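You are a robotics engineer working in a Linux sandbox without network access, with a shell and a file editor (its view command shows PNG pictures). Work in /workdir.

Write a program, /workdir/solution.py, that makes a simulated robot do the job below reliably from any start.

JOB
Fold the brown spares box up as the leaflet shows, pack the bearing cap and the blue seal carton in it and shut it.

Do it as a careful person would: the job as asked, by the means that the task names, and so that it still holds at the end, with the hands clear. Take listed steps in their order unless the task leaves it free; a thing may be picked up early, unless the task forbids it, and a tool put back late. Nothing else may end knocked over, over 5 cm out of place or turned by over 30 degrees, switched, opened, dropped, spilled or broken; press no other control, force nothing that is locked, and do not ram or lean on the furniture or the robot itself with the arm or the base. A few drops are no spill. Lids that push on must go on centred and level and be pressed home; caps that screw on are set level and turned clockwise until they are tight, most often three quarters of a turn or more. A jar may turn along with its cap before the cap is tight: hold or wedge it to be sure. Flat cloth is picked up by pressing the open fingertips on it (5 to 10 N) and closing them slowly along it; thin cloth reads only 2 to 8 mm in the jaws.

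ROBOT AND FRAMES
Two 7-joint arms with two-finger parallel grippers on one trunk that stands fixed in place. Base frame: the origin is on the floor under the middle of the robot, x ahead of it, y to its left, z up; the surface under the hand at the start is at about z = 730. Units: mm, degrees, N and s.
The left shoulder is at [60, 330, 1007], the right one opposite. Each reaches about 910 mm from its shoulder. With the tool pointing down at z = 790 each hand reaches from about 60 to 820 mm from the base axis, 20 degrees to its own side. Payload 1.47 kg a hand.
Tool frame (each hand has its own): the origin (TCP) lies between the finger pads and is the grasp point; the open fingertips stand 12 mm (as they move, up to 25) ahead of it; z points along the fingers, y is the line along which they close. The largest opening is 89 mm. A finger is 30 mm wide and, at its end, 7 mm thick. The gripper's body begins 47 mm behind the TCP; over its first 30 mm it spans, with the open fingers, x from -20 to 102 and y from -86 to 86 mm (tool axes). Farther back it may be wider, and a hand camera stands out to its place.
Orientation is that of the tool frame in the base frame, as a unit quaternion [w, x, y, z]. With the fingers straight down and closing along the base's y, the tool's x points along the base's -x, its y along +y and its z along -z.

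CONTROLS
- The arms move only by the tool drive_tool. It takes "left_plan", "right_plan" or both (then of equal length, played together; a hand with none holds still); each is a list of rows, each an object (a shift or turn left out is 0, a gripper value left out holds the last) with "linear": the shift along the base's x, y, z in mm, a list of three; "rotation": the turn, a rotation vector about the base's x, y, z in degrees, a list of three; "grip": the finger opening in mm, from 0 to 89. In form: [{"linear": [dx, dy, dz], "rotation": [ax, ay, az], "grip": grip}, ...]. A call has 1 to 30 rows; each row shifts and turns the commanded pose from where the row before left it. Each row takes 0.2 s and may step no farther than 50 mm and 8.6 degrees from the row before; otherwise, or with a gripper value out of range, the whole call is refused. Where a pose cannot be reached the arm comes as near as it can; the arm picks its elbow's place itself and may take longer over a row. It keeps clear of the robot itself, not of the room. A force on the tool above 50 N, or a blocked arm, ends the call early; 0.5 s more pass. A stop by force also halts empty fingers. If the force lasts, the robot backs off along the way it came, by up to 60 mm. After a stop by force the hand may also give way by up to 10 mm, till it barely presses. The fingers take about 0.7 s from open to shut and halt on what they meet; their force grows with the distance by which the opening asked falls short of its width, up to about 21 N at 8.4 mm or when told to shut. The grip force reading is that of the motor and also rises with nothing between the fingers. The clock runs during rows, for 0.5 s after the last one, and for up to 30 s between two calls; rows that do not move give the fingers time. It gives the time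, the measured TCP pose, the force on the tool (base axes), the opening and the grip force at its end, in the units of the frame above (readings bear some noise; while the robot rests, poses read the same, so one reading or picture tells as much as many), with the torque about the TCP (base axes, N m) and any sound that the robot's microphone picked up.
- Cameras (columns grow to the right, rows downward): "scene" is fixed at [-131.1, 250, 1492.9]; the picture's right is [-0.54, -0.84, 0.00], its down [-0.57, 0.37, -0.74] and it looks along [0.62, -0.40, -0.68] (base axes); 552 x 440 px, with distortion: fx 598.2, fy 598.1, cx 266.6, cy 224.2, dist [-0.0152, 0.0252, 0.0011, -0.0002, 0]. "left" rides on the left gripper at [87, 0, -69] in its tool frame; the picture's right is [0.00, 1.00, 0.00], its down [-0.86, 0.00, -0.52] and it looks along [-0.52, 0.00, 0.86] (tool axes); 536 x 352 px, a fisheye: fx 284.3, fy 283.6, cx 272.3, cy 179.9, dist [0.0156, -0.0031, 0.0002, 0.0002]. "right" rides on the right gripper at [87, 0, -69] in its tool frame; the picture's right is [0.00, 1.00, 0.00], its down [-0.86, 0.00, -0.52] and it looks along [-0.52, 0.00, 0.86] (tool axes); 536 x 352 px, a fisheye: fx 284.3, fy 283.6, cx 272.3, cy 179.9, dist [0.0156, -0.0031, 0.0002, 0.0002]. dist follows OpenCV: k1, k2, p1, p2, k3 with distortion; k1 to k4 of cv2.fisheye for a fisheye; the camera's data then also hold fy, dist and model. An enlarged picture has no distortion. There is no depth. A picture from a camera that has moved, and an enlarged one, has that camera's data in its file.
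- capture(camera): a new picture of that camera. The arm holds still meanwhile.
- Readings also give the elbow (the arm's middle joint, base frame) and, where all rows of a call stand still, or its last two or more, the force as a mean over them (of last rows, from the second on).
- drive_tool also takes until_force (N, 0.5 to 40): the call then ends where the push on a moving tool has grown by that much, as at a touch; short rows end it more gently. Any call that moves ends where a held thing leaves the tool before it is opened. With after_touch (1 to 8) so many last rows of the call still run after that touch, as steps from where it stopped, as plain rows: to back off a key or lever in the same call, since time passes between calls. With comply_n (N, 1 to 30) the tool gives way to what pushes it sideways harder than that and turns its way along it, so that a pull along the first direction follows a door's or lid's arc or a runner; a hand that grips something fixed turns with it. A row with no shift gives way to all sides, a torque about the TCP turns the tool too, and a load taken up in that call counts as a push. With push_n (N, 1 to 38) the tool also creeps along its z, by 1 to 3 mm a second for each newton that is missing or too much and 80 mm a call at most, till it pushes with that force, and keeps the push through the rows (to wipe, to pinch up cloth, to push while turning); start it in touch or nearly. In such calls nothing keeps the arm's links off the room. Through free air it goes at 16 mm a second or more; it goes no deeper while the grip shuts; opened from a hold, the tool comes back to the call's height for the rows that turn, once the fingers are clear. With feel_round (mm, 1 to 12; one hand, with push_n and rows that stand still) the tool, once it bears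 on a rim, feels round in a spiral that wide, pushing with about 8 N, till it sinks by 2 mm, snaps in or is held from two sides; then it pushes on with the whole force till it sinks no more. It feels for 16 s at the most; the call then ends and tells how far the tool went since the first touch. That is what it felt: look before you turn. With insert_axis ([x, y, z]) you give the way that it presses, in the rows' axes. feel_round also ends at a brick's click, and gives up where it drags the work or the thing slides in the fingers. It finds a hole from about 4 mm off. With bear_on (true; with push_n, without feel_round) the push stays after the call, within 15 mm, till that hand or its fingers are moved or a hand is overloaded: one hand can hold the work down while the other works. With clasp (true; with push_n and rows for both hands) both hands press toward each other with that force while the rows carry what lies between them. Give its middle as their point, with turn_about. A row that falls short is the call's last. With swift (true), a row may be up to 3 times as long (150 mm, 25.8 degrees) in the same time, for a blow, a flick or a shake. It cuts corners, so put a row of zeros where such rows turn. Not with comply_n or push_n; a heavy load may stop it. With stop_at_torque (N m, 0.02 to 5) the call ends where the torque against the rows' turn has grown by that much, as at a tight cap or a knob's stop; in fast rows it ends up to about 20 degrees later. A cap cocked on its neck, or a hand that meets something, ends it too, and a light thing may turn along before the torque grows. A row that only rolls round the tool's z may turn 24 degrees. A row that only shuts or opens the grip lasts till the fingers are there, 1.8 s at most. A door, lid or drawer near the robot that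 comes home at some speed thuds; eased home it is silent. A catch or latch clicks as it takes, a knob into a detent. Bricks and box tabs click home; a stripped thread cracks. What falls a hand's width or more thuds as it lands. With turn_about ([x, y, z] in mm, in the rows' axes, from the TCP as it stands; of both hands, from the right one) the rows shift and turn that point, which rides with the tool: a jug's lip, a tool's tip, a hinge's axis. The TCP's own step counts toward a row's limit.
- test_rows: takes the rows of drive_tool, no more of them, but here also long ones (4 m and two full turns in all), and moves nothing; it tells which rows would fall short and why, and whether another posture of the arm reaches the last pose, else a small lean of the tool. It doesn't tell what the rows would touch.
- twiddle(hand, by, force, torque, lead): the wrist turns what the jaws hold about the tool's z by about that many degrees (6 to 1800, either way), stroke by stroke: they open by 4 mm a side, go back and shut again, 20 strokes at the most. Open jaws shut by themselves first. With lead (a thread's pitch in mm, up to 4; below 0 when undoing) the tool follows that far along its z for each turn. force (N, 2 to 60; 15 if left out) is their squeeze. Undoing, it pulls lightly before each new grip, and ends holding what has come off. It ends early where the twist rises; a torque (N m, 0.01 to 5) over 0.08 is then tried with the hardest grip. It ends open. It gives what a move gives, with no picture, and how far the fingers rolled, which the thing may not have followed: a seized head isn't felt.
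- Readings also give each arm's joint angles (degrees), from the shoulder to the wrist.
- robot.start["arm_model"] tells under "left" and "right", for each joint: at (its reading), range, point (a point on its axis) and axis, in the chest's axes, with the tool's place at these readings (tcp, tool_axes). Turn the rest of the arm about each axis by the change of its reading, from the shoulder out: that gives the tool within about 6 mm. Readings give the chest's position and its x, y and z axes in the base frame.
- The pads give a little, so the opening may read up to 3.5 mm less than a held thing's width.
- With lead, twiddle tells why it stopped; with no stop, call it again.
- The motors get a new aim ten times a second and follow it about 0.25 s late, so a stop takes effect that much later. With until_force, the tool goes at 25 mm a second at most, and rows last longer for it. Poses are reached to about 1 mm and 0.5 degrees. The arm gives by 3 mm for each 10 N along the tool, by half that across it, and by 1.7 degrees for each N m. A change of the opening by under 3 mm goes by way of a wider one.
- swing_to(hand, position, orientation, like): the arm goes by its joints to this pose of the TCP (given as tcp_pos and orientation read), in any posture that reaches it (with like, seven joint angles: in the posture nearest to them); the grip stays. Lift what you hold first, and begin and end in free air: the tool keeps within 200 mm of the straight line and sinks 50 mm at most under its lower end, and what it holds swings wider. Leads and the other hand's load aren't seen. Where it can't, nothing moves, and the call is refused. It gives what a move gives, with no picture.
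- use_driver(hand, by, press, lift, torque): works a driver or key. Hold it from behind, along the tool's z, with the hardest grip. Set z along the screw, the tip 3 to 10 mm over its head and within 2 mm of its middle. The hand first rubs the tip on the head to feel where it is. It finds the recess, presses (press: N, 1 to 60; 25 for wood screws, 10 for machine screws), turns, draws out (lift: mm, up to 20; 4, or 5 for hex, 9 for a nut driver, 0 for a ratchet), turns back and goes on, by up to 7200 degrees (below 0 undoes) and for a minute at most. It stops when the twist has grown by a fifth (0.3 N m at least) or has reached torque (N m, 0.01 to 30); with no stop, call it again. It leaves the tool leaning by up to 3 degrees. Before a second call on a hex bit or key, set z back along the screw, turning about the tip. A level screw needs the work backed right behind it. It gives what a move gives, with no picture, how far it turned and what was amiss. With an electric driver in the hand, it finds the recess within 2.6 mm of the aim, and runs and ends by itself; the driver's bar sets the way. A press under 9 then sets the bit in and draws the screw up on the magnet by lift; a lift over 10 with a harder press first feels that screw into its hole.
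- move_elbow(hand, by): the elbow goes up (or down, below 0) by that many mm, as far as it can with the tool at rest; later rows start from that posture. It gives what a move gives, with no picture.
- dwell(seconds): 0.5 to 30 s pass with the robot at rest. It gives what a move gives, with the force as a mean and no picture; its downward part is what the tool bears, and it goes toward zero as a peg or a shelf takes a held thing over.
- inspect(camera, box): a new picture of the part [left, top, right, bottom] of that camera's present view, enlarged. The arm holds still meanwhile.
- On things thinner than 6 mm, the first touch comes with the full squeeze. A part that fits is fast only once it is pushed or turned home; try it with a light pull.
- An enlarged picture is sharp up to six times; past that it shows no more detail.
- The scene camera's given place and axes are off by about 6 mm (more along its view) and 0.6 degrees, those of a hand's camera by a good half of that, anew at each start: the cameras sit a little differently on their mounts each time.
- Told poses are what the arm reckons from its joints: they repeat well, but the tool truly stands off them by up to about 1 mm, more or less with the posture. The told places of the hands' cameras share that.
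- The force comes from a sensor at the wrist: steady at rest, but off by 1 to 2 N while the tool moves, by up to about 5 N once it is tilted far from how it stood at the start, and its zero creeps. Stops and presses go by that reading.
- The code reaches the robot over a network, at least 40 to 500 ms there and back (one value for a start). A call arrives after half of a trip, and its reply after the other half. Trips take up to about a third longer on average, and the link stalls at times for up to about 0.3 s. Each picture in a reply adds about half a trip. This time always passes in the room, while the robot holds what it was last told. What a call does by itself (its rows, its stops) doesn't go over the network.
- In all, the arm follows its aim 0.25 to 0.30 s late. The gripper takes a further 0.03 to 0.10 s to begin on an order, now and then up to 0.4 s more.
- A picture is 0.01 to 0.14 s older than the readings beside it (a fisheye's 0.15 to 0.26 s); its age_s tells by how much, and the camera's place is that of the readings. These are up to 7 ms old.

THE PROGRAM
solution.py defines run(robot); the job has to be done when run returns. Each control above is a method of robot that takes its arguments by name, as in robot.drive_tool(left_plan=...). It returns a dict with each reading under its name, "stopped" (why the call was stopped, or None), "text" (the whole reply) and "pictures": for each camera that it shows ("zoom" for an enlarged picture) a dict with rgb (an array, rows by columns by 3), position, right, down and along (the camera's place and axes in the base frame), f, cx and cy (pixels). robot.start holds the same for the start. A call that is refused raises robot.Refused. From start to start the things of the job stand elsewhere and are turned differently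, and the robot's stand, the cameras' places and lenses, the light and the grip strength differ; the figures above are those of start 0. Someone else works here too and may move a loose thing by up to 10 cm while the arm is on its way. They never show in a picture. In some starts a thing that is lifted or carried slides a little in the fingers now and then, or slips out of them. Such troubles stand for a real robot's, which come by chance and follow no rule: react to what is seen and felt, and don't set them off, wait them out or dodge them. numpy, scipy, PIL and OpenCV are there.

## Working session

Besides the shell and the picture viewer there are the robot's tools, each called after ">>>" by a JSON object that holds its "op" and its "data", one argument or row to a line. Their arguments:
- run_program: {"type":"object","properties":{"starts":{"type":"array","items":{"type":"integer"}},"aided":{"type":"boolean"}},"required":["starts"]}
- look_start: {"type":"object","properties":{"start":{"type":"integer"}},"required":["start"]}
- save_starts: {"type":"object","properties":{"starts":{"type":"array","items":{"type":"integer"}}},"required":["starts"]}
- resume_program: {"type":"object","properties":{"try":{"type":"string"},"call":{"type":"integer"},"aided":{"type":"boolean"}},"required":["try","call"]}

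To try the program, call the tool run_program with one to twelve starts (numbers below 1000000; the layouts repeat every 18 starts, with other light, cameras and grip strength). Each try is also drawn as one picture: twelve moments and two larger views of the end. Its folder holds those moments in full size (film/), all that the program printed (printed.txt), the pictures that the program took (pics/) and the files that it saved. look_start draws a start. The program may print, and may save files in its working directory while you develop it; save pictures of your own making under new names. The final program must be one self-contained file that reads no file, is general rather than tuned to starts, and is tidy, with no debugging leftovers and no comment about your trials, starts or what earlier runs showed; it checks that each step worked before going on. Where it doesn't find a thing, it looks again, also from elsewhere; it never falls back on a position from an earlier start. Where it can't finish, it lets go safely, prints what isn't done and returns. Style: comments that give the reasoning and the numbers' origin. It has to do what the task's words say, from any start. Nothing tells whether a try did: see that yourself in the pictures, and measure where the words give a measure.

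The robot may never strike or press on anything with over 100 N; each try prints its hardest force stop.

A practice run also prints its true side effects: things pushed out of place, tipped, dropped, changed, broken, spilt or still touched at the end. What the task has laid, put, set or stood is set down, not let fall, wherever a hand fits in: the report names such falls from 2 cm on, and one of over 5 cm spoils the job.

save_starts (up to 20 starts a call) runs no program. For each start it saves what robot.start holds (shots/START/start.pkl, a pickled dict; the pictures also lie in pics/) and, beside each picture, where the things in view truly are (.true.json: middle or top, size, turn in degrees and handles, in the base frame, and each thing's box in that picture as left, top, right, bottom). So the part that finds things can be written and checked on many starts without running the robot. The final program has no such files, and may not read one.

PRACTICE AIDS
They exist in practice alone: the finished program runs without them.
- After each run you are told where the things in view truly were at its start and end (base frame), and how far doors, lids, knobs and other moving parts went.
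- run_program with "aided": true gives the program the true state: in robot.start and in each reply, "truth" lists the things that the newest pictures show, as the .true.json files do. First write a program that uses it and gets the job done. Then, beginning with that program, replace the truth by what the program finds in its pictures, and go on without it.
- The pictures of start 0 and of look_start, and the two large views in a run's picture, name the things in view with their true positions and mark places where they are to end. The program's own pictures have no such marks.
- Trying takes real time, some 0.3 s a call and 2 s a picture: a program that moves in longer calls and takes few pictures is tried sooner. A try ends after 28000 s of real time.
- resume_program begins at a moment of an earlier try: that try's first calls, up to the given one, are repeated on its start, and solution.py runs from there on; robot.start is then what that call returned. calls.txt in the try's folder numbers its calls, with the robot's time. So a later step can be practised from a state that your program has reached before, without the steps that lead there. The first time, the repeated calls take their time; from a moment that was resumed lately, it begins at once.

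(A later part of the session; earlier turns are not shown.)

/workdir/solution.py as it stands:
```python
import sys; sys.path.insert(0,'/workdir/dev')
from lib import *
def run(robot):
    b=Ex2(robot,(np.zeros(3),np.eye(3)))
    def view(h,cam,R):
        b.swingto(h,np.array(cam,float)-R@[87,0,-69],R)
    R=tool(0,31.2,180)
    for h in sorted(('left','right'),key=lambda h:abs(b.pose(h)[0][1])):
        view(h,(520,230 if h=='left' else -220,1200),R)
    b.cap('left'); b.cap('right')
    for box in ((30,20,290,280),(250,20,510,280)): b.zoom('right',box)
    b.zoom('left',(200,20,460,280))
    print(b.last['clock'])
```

```bash
cd /workdir && cat dev/steps.py
```

```text
import sys; sys.path.insert(0,'/workdir/dev')
from lib import *
def scoop(b,h,name,y,camside,sg,back=20,N=8,g=75,swing=True,Lr=None,trace=False,tries=3,lift=7.5,chain=False):
    L=hingeframe(b,name); print('scoop',name,sg,back); al=3.2; l1,l2,yw=5,13,4.5; Lr=Lr or L
    RR=lambda lean,al,yaw=0: Rz(yaw*sg*camside)@Ry(-al)@tool(90*camside,lean*sg,-90*camside)
    f=1 if RR(0,0)[0,1]<0 else -1
    A=np.array([-15*sg,f*g/2,tipz(g)-.5]); Bc=A*[-1,1,1]; R=RR(l1,al,yw); locA=lambda w:A+[0,f*(w-g)/2,0]; y0=y-15*sg*camside
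    R2=RR(-l2,al+3,yw); dB=R2@(Bc-A); C=Bc+np.array([0,0,-1])*(dB[2]/R2[2,2]); locC=lambda w:C+[0,f*(w-g)/2,0]; y1=y0+(R2@(C-A))[1]
    if swing: b.swingto(h,*b.P([-L+9,y0,130],R,A))
    b.path(h,[(*b.P([-L+9,y0,130],R,A),g),b.P([-L+9,y0,9],R,A)],step=30); F0=b.force(h)
    b.shift(h,[0,0,-10],step=2,until_force=2); ztop=b.at(h,A)[2]; x=-L
    for k in range(tries):
        b.path(h,[b.P([x-5,y0,ztop+4],R,A),b.P([x-5,y0,ztop+1],R,A)])
        r=b.shift(h,[0,0,-4.5],step=2,until_force=2); zt=b.at(h,A)[2]; print('top',round(ztop,1),'table',round(zt,1),bool(r['stopped']))
        if not r['stopped']: b.shift(h,[0,0,ztop-2.5-zt]); zt=ztop-2.5; b.st('level',h,locA)
        for j in range(3):
            b.shift(h,[12,0,0],step=2,until_force=3); e=b.at(h,locA(b.w(h))); b.st('edge',h,locA)
            if e[0]>-L-1.5: break
            b.shift(h,[0,0,.6])
        F=(b.force(h)-F0)@b.B; pre=N+F[0]; x=e[0]; dz=0
        P=lambda z,y: np.array([e[0]+pre+z*z/2/Lr,y,zt+z+dz])
        x0=e[0]+Lr
        def pose(t,g2=g):
            r=Lr-(np.interp(t,[10,25,50],[pre,pre+4,18]) if chain else np.interp(t,[20,35,60],[pre,pre*.7,2])); over=np.interp(t,[85,110],[0,1])
            r-=over*5; n=np.array([-np.sin(np.radians(t)),0,-np.cos(np.radians(t))*-1*-1])
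            p=np.array([x0-r*np.cos(np.radians(t)),y1,zt+r*np.sin(np.radians(t))+dz*np.interp(t,[20,50],[1,0])])+over*(np.array([0,0,1.5])+1.5*n)
            return b.P(p,RR(np.interp(t,[25,60],[-l2,0]),np.interp(t,[8,20,60,90],[10,back,back,0]),np.interp(t,[25,60],[-yw,0])),C+over*(Bc-C)+[0,f*(g2-g)/2,tipz(g2)-tipz(g)])+(g2,)
        b.path(h,[b.P(P(-1,y0),R,A)]); b.st('pre',h,locA)
        F=(b.force(h)-F0)@b.B; dz=-(b.at(h,A)[2]-(zt-1)-F[2]/3); print('dz',round(dz,1))
        W=[b.P(P(lift,y0),R2,A),b.P(P(lift,y0),RR(-l2,al+3,0),A),b.P(P(lift,y1),RR(-l2,al+3,-yw),C),b.P(P(12,y1),RR(-l2,al+7,-yw),C),pose(np.degrees(19/Lr))]+([pose(15),pose(20)] if chain else [])+[pose(30),pose(40)]
        if trace:
            for w in W: b.path(h,[w],step=2.5,turn=4); b.st('lift',h,locC)
        else: b.path(h,W,step=2.5,turn=4); b.st('lift',h,locC)
        F=(b.force(h)-F0)@b.B
        if np.hypot(F[0],F[2])>2: break
        b.path(h,[b.P([x-5,y0,30],R,A)])
    return pose,locC
def sweep(b,h,pose,locC,top,dwell=3,back=60):
    b.path(h,[pose(t) for t in np.linspace(46,top,int((top-46)/6))]); b.st(f'th{top:.0f}',h,locC)
    if dwell: b.note(b.r.dwell(seconds=dwell))
    b.path(h,[pose(t) for t in np.linspace(top,back,9)[1:]]); b.shift(h,[-8,0,0]); b.shift(h,[0,0,80]); b.st('off',h,locC)
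def ear(b,h,sx,sy,R,top=170,swing=False):
    b.c,b.B=truthframe(b); H=np.array([sx*103,sy*83.2]); r=36
    def at(t,gap=0,z=14):
        t=np.radians(t); d=np.array([-sx*np.sin(t),sy*np.cos(t)]); n=np.array([sx*np.cos(t),sy*np.sin(t)])
        off=np.clip(n*2.5,-1,1)*[13,16]
        return (*b.P(np.r_[H+r*d+(1.5+gap)*n+off,z],R,[0,0,24.5]),0)
    if swing: b.swingto(h,*at(0,18,130)[:2])
    b.path(h,[at(-40,8,100),at(-40,8)],step=30)
    b.path(h,[at(t) for t in np.linspace(-40,top,17)]); b.st('ear',h)
    b.note(b.r.dwell(seconds=2))
    b.path(h,[at(t) for t in np.linspace(top,85,6)]+[at(85,0,100)]); b.st('off',h)
def letgo(b,h):
    b.sync(h); b.shift(h,[0,0,20],step=7); b.shift(h,[0,0,110]); b.sync(h)
def front1(b,h):
    pose,loc=scoop(b,h,'inner wall',0,1,1,Lr=108,chain=True)
    b.path(h,[pose(t) for t in np.linspace(45,98,8)]); b.st('up',h,loc)
    b.path(h,[pose(t) for t in np.linspace(90,45,6)]); b.shift(h,[-15,0,10]); b.st('off',h,loc)
    b.shift(h,[0,0,60]); b.st('off',h,loc)
def front2(b,h,az=0,trace=True):
    b.c,b.B=truthframe(b); f=1 if az==0 else -1
    def W(y,z,lean,g,out=0): return (*b.P([0,y,z],tool(az,lean,90),[0,f*(g/2+out),tipz(g)]),g)
    arc=lambda cy,cz,r,t:(cy+r*np.cos(np.radians(t)),cz+r*np.sin(np.radians(t)))
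    segs=[[W(175,130,20,56,6),W(165,55,20,56,6)],
      [W(*arc(86.6,1.5,88,t),20,56,6) for t in (45,55,65,75,85)],
      [W(*arc(84,53,37,t),20,56,6) for t in (100,115,130)],
      [W(*arc(82,54,38,t),20,56,o) for t,o in ((145,5),(160,3),(175,1))],
      [W(*arc(80,53,41,t),l,g) for t,l,g in ((188,20,56),(200,18,52))],
      [W(*arc(80,53,41,t),l,g) for t,l,g in ((212,14,47),(225,8,40))],
      [W(58,22,4,32),W(64,21,2,26)],[W(70,20,0,20),W(75,20,0,14)],[W(79,20,0,8)],[W(83.3,20,0,0)]]
    loc=lambda g:[0,f*g/2,tipz(g)]
    for s in segs:
        r=b.path(h,s,step=20 if s is segs[0] else 8); b.st('roll',h,loc); print([ (k,r[k]) for k in r if 'sound' in k or 'hear' in k])
    print(r['text'][:1500])
    b.shift(h,[0,0,0],g=30); b.shift(h,[0,0,100]); b.st('off',h)
def upright(b,h,sx,y,R):
    b.c,b.B=truthframe(b); loc=[0,0,24.5]; P=lambda x,z:(*b.P([sx*x,y,z],R,loc),0)
    b.path(h,[P(142,100),P(142,38)],step=30); b.path(h,[P(112,38)],step=10); b.st('upr',h)
    b.path(h,[P(128,38)],step=6);b.path(h,[P(135,100)],step=30); b.st('off',h)
def front2(b,h,az=0,trace=True):
    b.c,b.B=truthframe(b); f=1 if az==0 else -1
    def W(y,z,lean,g,out=0): return (*b.P([0,y,z],tool(az,lean,90),[0,f*(g/2+out),tipz(g)]),g)
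    arc=lambda cy,cz,r,t:(cy+r*np.cos(np.radians(t)),cz+r*np.sin(np.radians(t)))
    segs=[[W(195,130,20,56,6),W(185,55,20,56,6)],
      [W(*arc(86.6,1.5,90,t),20,56,6) for t in (40,50,60,70,80,90,97)],
      [W(*arc(80,53,39,t),20,56,6) for t in (110,120,130)],
      [W(*arc(79,54,39,t),20,56,o) for t,o in ((145,5),(160,3))],
      [W(*arc(79,54,39,t),20,56,o) for t,o in ((175,1),)],
      [W(*arc(80,53,41,t),l,g) for t,l,g in ((188,20,56),(200,18,52))],
      [W(*arc(80,53,41,t),l,g) for t,l,g in ((212,14,47),(225,8,40))],
      [W(58,22,4,32),W(64,21,2,26)],[W(70,20,0,20),W(75,20,0,14)],[W(79,20,0,8)],[W(83.3,20,0,0)]]
    loc=lambda g:[0,f*g/2,tipz(g)]
    for s in segs:
        r=b.path(h,s,step=20 if s is segs[0] else 8); b.st('roll',h,loc)
        k=[(k,r[k]) for k in r if 'sound' in k or 'hear' in k or 'micro' in k]
        if k: print(k)
    b.shift(h,[0,0,0],g=30); b.shift(h,[0,0,100]); b.st('off',h)
def snd(r):
    k=[(k,r[k]) for k in r if 'sound' in k or 'hear' in k or 'micro' in k]
    if k: print(k)
def front3(b,h,az=0):
    b.c,b.B=truthframe(b); f=1 if az==0 else -1
    def W(y,z,lean,g,s=1): return (*b.P([0,y,z],tool(az,lean,90),[0,s*f*g/2,tipz(g)]),g)
    arc=lambda cy,cz,r,t:(cy+r*np.cos(np.radians(t)),cz+r*np.sin(np.radians(t)))
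    segs=[[W(*arc(86.6,1.5,91,t),l,g,-1) for t,l,g in ((50,20,75),(58,16,68),(65,12,61),(72,8,54),(79,4,47),(86,0,40),(93,0,34))],
      [W(*arc(86,54,39,t),0,g,-1) for t,g in ((108,30),(120,30),(132,30),(144,26),(156,22))],
      [W(*arc(84,54,39,t),0,g,-1) for t,g in ((168,16),(178,10),(184,4),(186,0))],
      [W(43,50,-7,0),W(42,50,-14,0)],
      [W(42,50,-14,g) for g in range(6,61,6)],
      [W(42,50,l,60) for l in (-6,2,10,18)],
      [W(*arc(80,53,41,t),l,g) for t,l,g in ((192,18,56),(202,16,52))],
      [W(*arc(80,53,41,t),l,g) for t,l,g in ((213,12,46),(225,8,40))],
      [W(57,22,4,33),W(63,21,2,27)],[W(69,20,0,21),W(74,20,0,15)],[W(79,20,0,8)],[W(83.3,20,0,0)]]
    loc=lambda g:[0,f*g/2,tipz(g)]; ims=[]
    for s in segs:
        r=b.path(h,s,step=15); b.st('roll',h,loc); snd(r); ims.append(b.cap(h)['rgb'][100:,100:436])
    from PIL import Image
    Image.fromarray(np.vstack([np.hstack(ims[i:i+4]) for i in (0,4,8)])).save('my.png')
    b.shift(h,[0,0,0],g=30); b.shift(h,[0,0,100]); b.st('off',h)

def sweep2(b,h,pose,locC,top,back=70):
    G=lambda t:np.interp(t,[50,120],[75,25])
    b.path(h,[pose(t,G(t)) for t in np.linspace(48,top,int((top-48)/8))]); b.st(f'th{top:.0f}',h,locC)
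    b.path(h,[pose(t,25) for t in np.linspace(top,back,9)[1:]]); b.shift(h,[-8,0,0]); b.shift(h,[0,0,80]); b.st('off',h,locC)
arc=lambda cy,cz,r,t:(cy+r*np.cos(np.radians(t)),cz+r*np.sin(np.radians(t)))
def lid1(b,h):
    b.c,b.B=truthframe(b); L=[0,0,25]
    def G(t,g):
        y,z=arc(-86.6,1.5,214,180-t); u=np.array([np.sin(np.radians(t)),np.cos(np.radians(t))])*14
        return (*b.P([0,y+u[0],z+u[1]],tool(0,t*.75,90),L),g)
    b.swingto(h,*b.P([0,-300,130],tool(0),L))
    b.path(h,[(*b.P([0,-300,100],tool(0),L),45),G(0,45)]); b.path(h,[G(0,0)]); b.st('pinch',h)
    b.path(h,[G(t,0) for t in np.linspace(4,52,10)]); b.st('lift',h)
    b.path(h,[G(t,0) for t in np.linspace(45,22,4)]); b.st('lower',h)
    b.path(h,[G(22,45)]); b.shift(h,[0,10,70]); b.st('off',h)
    W=lambda y,z,l:(*b.P([0,y,z],tool(0,l,-90),L),0)
    b.path(h,[W(-345,170,20),W(-345,8,35),W(-293,8,35)],step=30); b.st('under',h)
    b.path(h,[W(*arc(-86.6,1.5,200,180-t),np.interp(t,[10,50,90],[35,30,10])) for t in np.linspace(5,50,9)]); b.st('up',h)
    b.path(h,[W(*arc(-86.6,1.5,190,180-t),np.interp(t,[10,50,90],[35,30,10])) for t in np.linspace(56,86,6)]); b.st('up',h)
    b.path(h,[W(*arc(-86.6,52.4,135,t),10) for t in np.linspace(90,55,6)]); b.st('over',h)
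    b.path(h,[W(*arc(-86.6,52.4,135,t),10) for t in np.linspace(65,140,8)]); b.st('rest',h)
def horn(b,h,N=12):
    b.c,b.B=truthframe(b); R=tool(90,20,90); loc=[-15,0,25]
    b.path(h,[(*b.P([0,74,110],R,loc),0),b.P([0,74,66],R,loc)],step=25); F0=b.force(h)
    b.shift(h,[0,0,-14],step=2,until_force=3); b.st('horn',h,lambda g:loc); d=np.zeros(3)
    for i in range(3):
        b.note(b.r.drive_tool(**{h+'_plan':[{'linear':(b.B@d).tolist()}]+[{'linear':[0,0,0]}]*5},push_n=N,insert_axis=[0,0,-1],bear_on=True))
        F=(b.force(h)-F0)@b.B; b.st('hold',h,lambda g:loc)
        if abs(F[2]-N)<3 and np.hypot(*F[:2])<2: break
        d=np.array([F[0]/1.5,F[1]/1.5,0])
def lid2(b,h):
    b.c,b.B=truthframe(b); L=[0,0,25]
    W=lambda t,r,l=10:(*b.P([0,*arc(-86.6,52.4,r,t)]+2.5*np.array([0,-np.sin(np.radians(t)),np.cos(np.radians(t))]),tool(0,l,-90),L),0)
    b.path(h,[W(t,np.interp(t,[50,110],[115,130])) for t in np.linspace(135,50,10)]); b.st('shut',h)
    for t in (42,35,28,22,16,10):
        b.path(h,[W(t,110)]); b.st('shut',h)
    return W
```

```bash
cd /workdir; ls runs; for r in 030 031 032 033 034 035 036 037 038; do d=$(ls -d runs/${r}_*); echo "=== $d"; cat $d/solution.py | head -40; done
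```

```text
002_start14
003_start14
004_start14
005_start9
006_start9
007_start9
008_start9
009_start9
010_start9
011_start9
012_start9
013_start9
014_start9
015_start9
016_start9
017_start9
018_start9
019_start9
020_start9
021_start9
022_start9
023_start9
024_start9
025_start9
026_start9
027_start9
028_start9
029_start9
030_start9
031_start9
032_start9
033_start9
034_start9
035_start9
036_start9
037_start9
038_start9
039_start0
039_start1
039_start2
039_start3
039_start4
039_start5
040_start10
040_start11
040_start12
040_start13
040_start14
040_start15
040_start16
040_start17
040_start6
040_start7
040_start8
040_start9
=== runs/030_start9
import sys; sys.path.insert(0,'/workdir/dev')
from steps import *
def run(robot):
    b=Ex2(robot); b.cap('scene'); h='right'
    pose,loc=scoop(b,h,'left side',45,1,1)
    sweep(b,h,pose,loc,162,back=70)
    b.cap('scene')
    pose,loc=scoop(b,h,'right side',-45,-1,1)
    sweep(b,h,pose,loc,162,back=70)
    b.cap('scene')
    ear(b,h,-1,-1,tool(-90),160); b.cap('scene')
    ear(b,h,1,-1,tool(-90),160); b.cap('scene')
    letgo(b,'left'); b.shift('left',[0,130,0])
    hold(b,'right',(0,-35),28,tool(-90,25,-90)); b.cap('scene'); h='left'
    ear(b,h,-1,1,tool(90),160); b.cap('scene')
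    ear(b,h,1,1,tool(90),160); b.cap('scene')
    upright(b,h,1,60,tool(90)); upright(b,h,-1,60,tool(90)); b.cap('scene')
    b.shift(h,[60,100,40])
    front1(b,h); b.cap('scene')
    front2(b,h); b.cap('scene'); b.cap('left')
=== runs/031_start9
import sys; sys.path.insert(0,'/workdir/dev')
from steps import *
def run(robot):
    b=Ex2(robot); b.cap('scene'); h='left'
    ear(b,h,-1,1,tool(90),160); b.cap('scene')
    ear(b,h,1,1,tool(90),160); b.cap('scene')
    upright(b,h,1,60,tool(90)); upright(b,h,-1,60,tool(90)); b.cap('scene')
    b.shift(h,[60,100,40])
    front1(b,h); b.cap('scene')
    front2(b,h); b.cap('scene'); b.cap('left')
=== runs/032_start9
import sys; sys.path.insert(0,'/workdir/dev')
from steps import *
from PIL import Image
def run(robot):
    b=Ex2(robot); b.cap('scene'); h='left'; b.c,b.B=truthframe(b); f=1; az=0
    def W(y,z,lean,g,out=0): return (*b.P([0,y,z],tool(az,lean,90),[0,f*(g/2+out),tipz(g)]),g)
    arc=lambda cy,cz,r,t:(cy+r*np.cos(np.radians(t)),cz+r*np.sin(np.radians(t)))
    loc=lambda g:[0,f*g/2,tipz(g)]
    ims=[b.zoom('left',[130,130,410,340])['rgb']]
    for s in [[W(*arc(80,53,39,t),20,56,6) for t in (110,)],[W(*arc(80,53,39,t),20,56,6) for t in (120,130)],[W(*arc(79,54,39,t),20,56,o) for t,o in ((145,5),(160,3))]]:
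        b.path(h,s,step=8); ims.append(b.zoom('left',[130,130,410,340])['rgb']); b.st('roll',h,loc)
        print([(n,b.truth[n]['centre'],b.truth[n]['now']) for n in ('inner wall','wall top')])
    Image.fromarray(np.vstack([np.hstack(ims[:2]),np.hstack(ims[2:])])).save('my.png')
=== runs/033_start9
import sys; sys.path.insert(0,'/workdir/dev')
from steps import *
def run(robot):
    b=Ex2(robot); b.cap('scene'); h='left'
    front3(b,h); b.cap('scene'); b.cap('left')
=== runs/034_start9
import sys; sys.path.insert(0,'/workdir/dev')
from steps import *
def run(robot):
    b=Ex2(robot); b.cap('scene'); h='left'; b.c,b.B=truthframe(b); f=1; az=0
    def W(y,z,lean,g,s=1): return (*b.P([0,y,z],tool(az,lean,90),[0,s*f*g/2,tipz(g)]),g)
    loc=lambda g:[0,f*g/2,tipz(g)]
    def st(r,t): b.st(t,h,loc); snd(r); print('   grasp',b.last['left_grasp_force'])
    st(b.path(h,[W(89,20,0,30,-1)]),'open')
    st(b.path(h,[W(89,8,0,34,-1)]),'down')
    for g in (26,20,14,8,0):
        st(b.path(h,[W(89,8,0,g,-1)[:2]+(g,)] if g>=8 else [(*b.cmd[h],0)]),'g%d'%g)
    b.zoom(h,[130,130,410,340])
    for i in range(3): st(b.shift(h,[0,0,2]),'up')
    b.zoom(h,[130,130,410,340])
    for i in range(3): st(b.shift(h,[0,-4,0]),'in')
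    for i in range(6): st(b.shift(h,[0,4,0]),'out')
    b.shift(h,[0,-12,0],g=30); b.shift(h,[0,0,100]); b.st('off',h)
=== runs/035_start9
import sys; sys.path.insert(0,'/workdir/dev')
from steps import *
def run(robot):
    b=Ex2(robot); b.cap('scene'); b.c,b.B=truthframe(b)
    letgo(b,'right'); b.swingto('right',*b.P([0,-330,170],tool(0),[0,0,25])); b.cap('scene'); b.c,b.B=truthframe(b)
    hold(b,'left',(0,-150),28,tool(90,22,90)); b.cap('scene'); h='right'
    pose,loc=scoop(b,h,'lid flap',0,-1,1); sweep2(b,h,pose,loc,176); b.cap('scene')
    pose,loc=scoop(b,h,'left lid wing',12,1,1); sweep2(b,h,pose,loc,162); b.cap('scene')
    pose,loc=scoop(b,h,'right lid wing',-12,-1,1); sweep2(b,h,pose,loc,162); b.cap('scene')
=== runs/036_start9
import sys; sys.path.insert(0,'/workdir/dev')
from steps import *
def run(robot):
    b=Ex2(robot); b.cap('scene'); b.c,b.B=truthframe(b); h='left'
    letgo(b,h); L=[0,0,25]; b.swingto(h,*b.P([0,83,130],tool(0),L))
    b.path(h,[(*b.P([0,83,130],tool(0),L),40),b.P([0,83,20],tool(0),L)]); b.shift(h,[0,0,0],g=0); b.st('grip',h)
    b.shift(h,[25,100,0],step=15); b.st('drag',h); b.shift(h,[0,0,0],g=40); b.sync(h); b.shift(h,[0,0,110]); b.cap('scene'); b.c,b.B=truthframe(b)
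    hold(b,'left',(0,-150),28,tool(90,22,90)); b.cap('scene'); h='right'
    pose,loc=scoop(b,h,'right lid wing',-12,-1,1); sweep2(b,h,pose,loc,162); b.cap('scene')
    b.c,b.B=truthframe(b); letgo(b,'left'); hold(b,'left',(0,30),28,tool(90,25,90)); b.cap('scene')
=== runs/037_start9
import sys; sys.path.insert(0,'/workdir/dev')
from steps import *
def run(robot):
    b=Ex2(robot); b.cap('scene'); h='right'
    lid1(b,h); b.cap('scene'); b.c,b.B=truthframe(b)
    b.sync('left'); b.shift('left',[0,0,20],step=7); b.shift('left',[0,20,70]); b.sync('left')
    horn(b,'left'); b.cap('scene'); W=lid2(b,h); b.cap('scene'); b.cap('left')
    letgo(b,'left'); b.shift('left',[0,100,0])
    for t in (6,3,0,-2): r=b.path(h,[W(t,110)]); b.st('home',h)
    print(r['text'][-300:])
    b.note(robot.dwell(seconds=3))
    b.path(h,[W(t,110) for t in (5,10,20,30,45)]); b.st('off',h); b.shift(h,[0,-60,80]);b.note(robot.dwell(seconds=5)); b.cap('scene'); b.st('end',h)
=== runs/038_start9
import sys; sys.path.insert(0,'/workdir/dev')
from steps import *
def run(robot):
    b=Ex2(robot); b.cap('scene'); h='right'
    lid1(b,h); b.cap('scene'); b.c,b.B=truthframe(b)
    b.sync('left'); b.shift('left',[0,0,20],step=7); b.shift('left',[0,20,70]); b.sync('left')
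    horn(b,'left'); b.cap('scene'); W=lid2(b,h); b.cap('scene'); b.cap('left')
    letgo(b,'left'); b.shift('left',[0,100,0])
    for t in (6,3,0,-2): r=b.path(h,[W(t,110)]); b.st('home',h)
    print(r['text'][-300:])
    b.note(robot.dwell(seconds=3))
    b.path(h,[W(t,110) for t in (5,10,20,30,45)]); b.st('off',h); b.shift(h,[0,-60,80]);b.note(robot.dwell(seconds=5)); b.cap('scene'); b.st('end',h)
```

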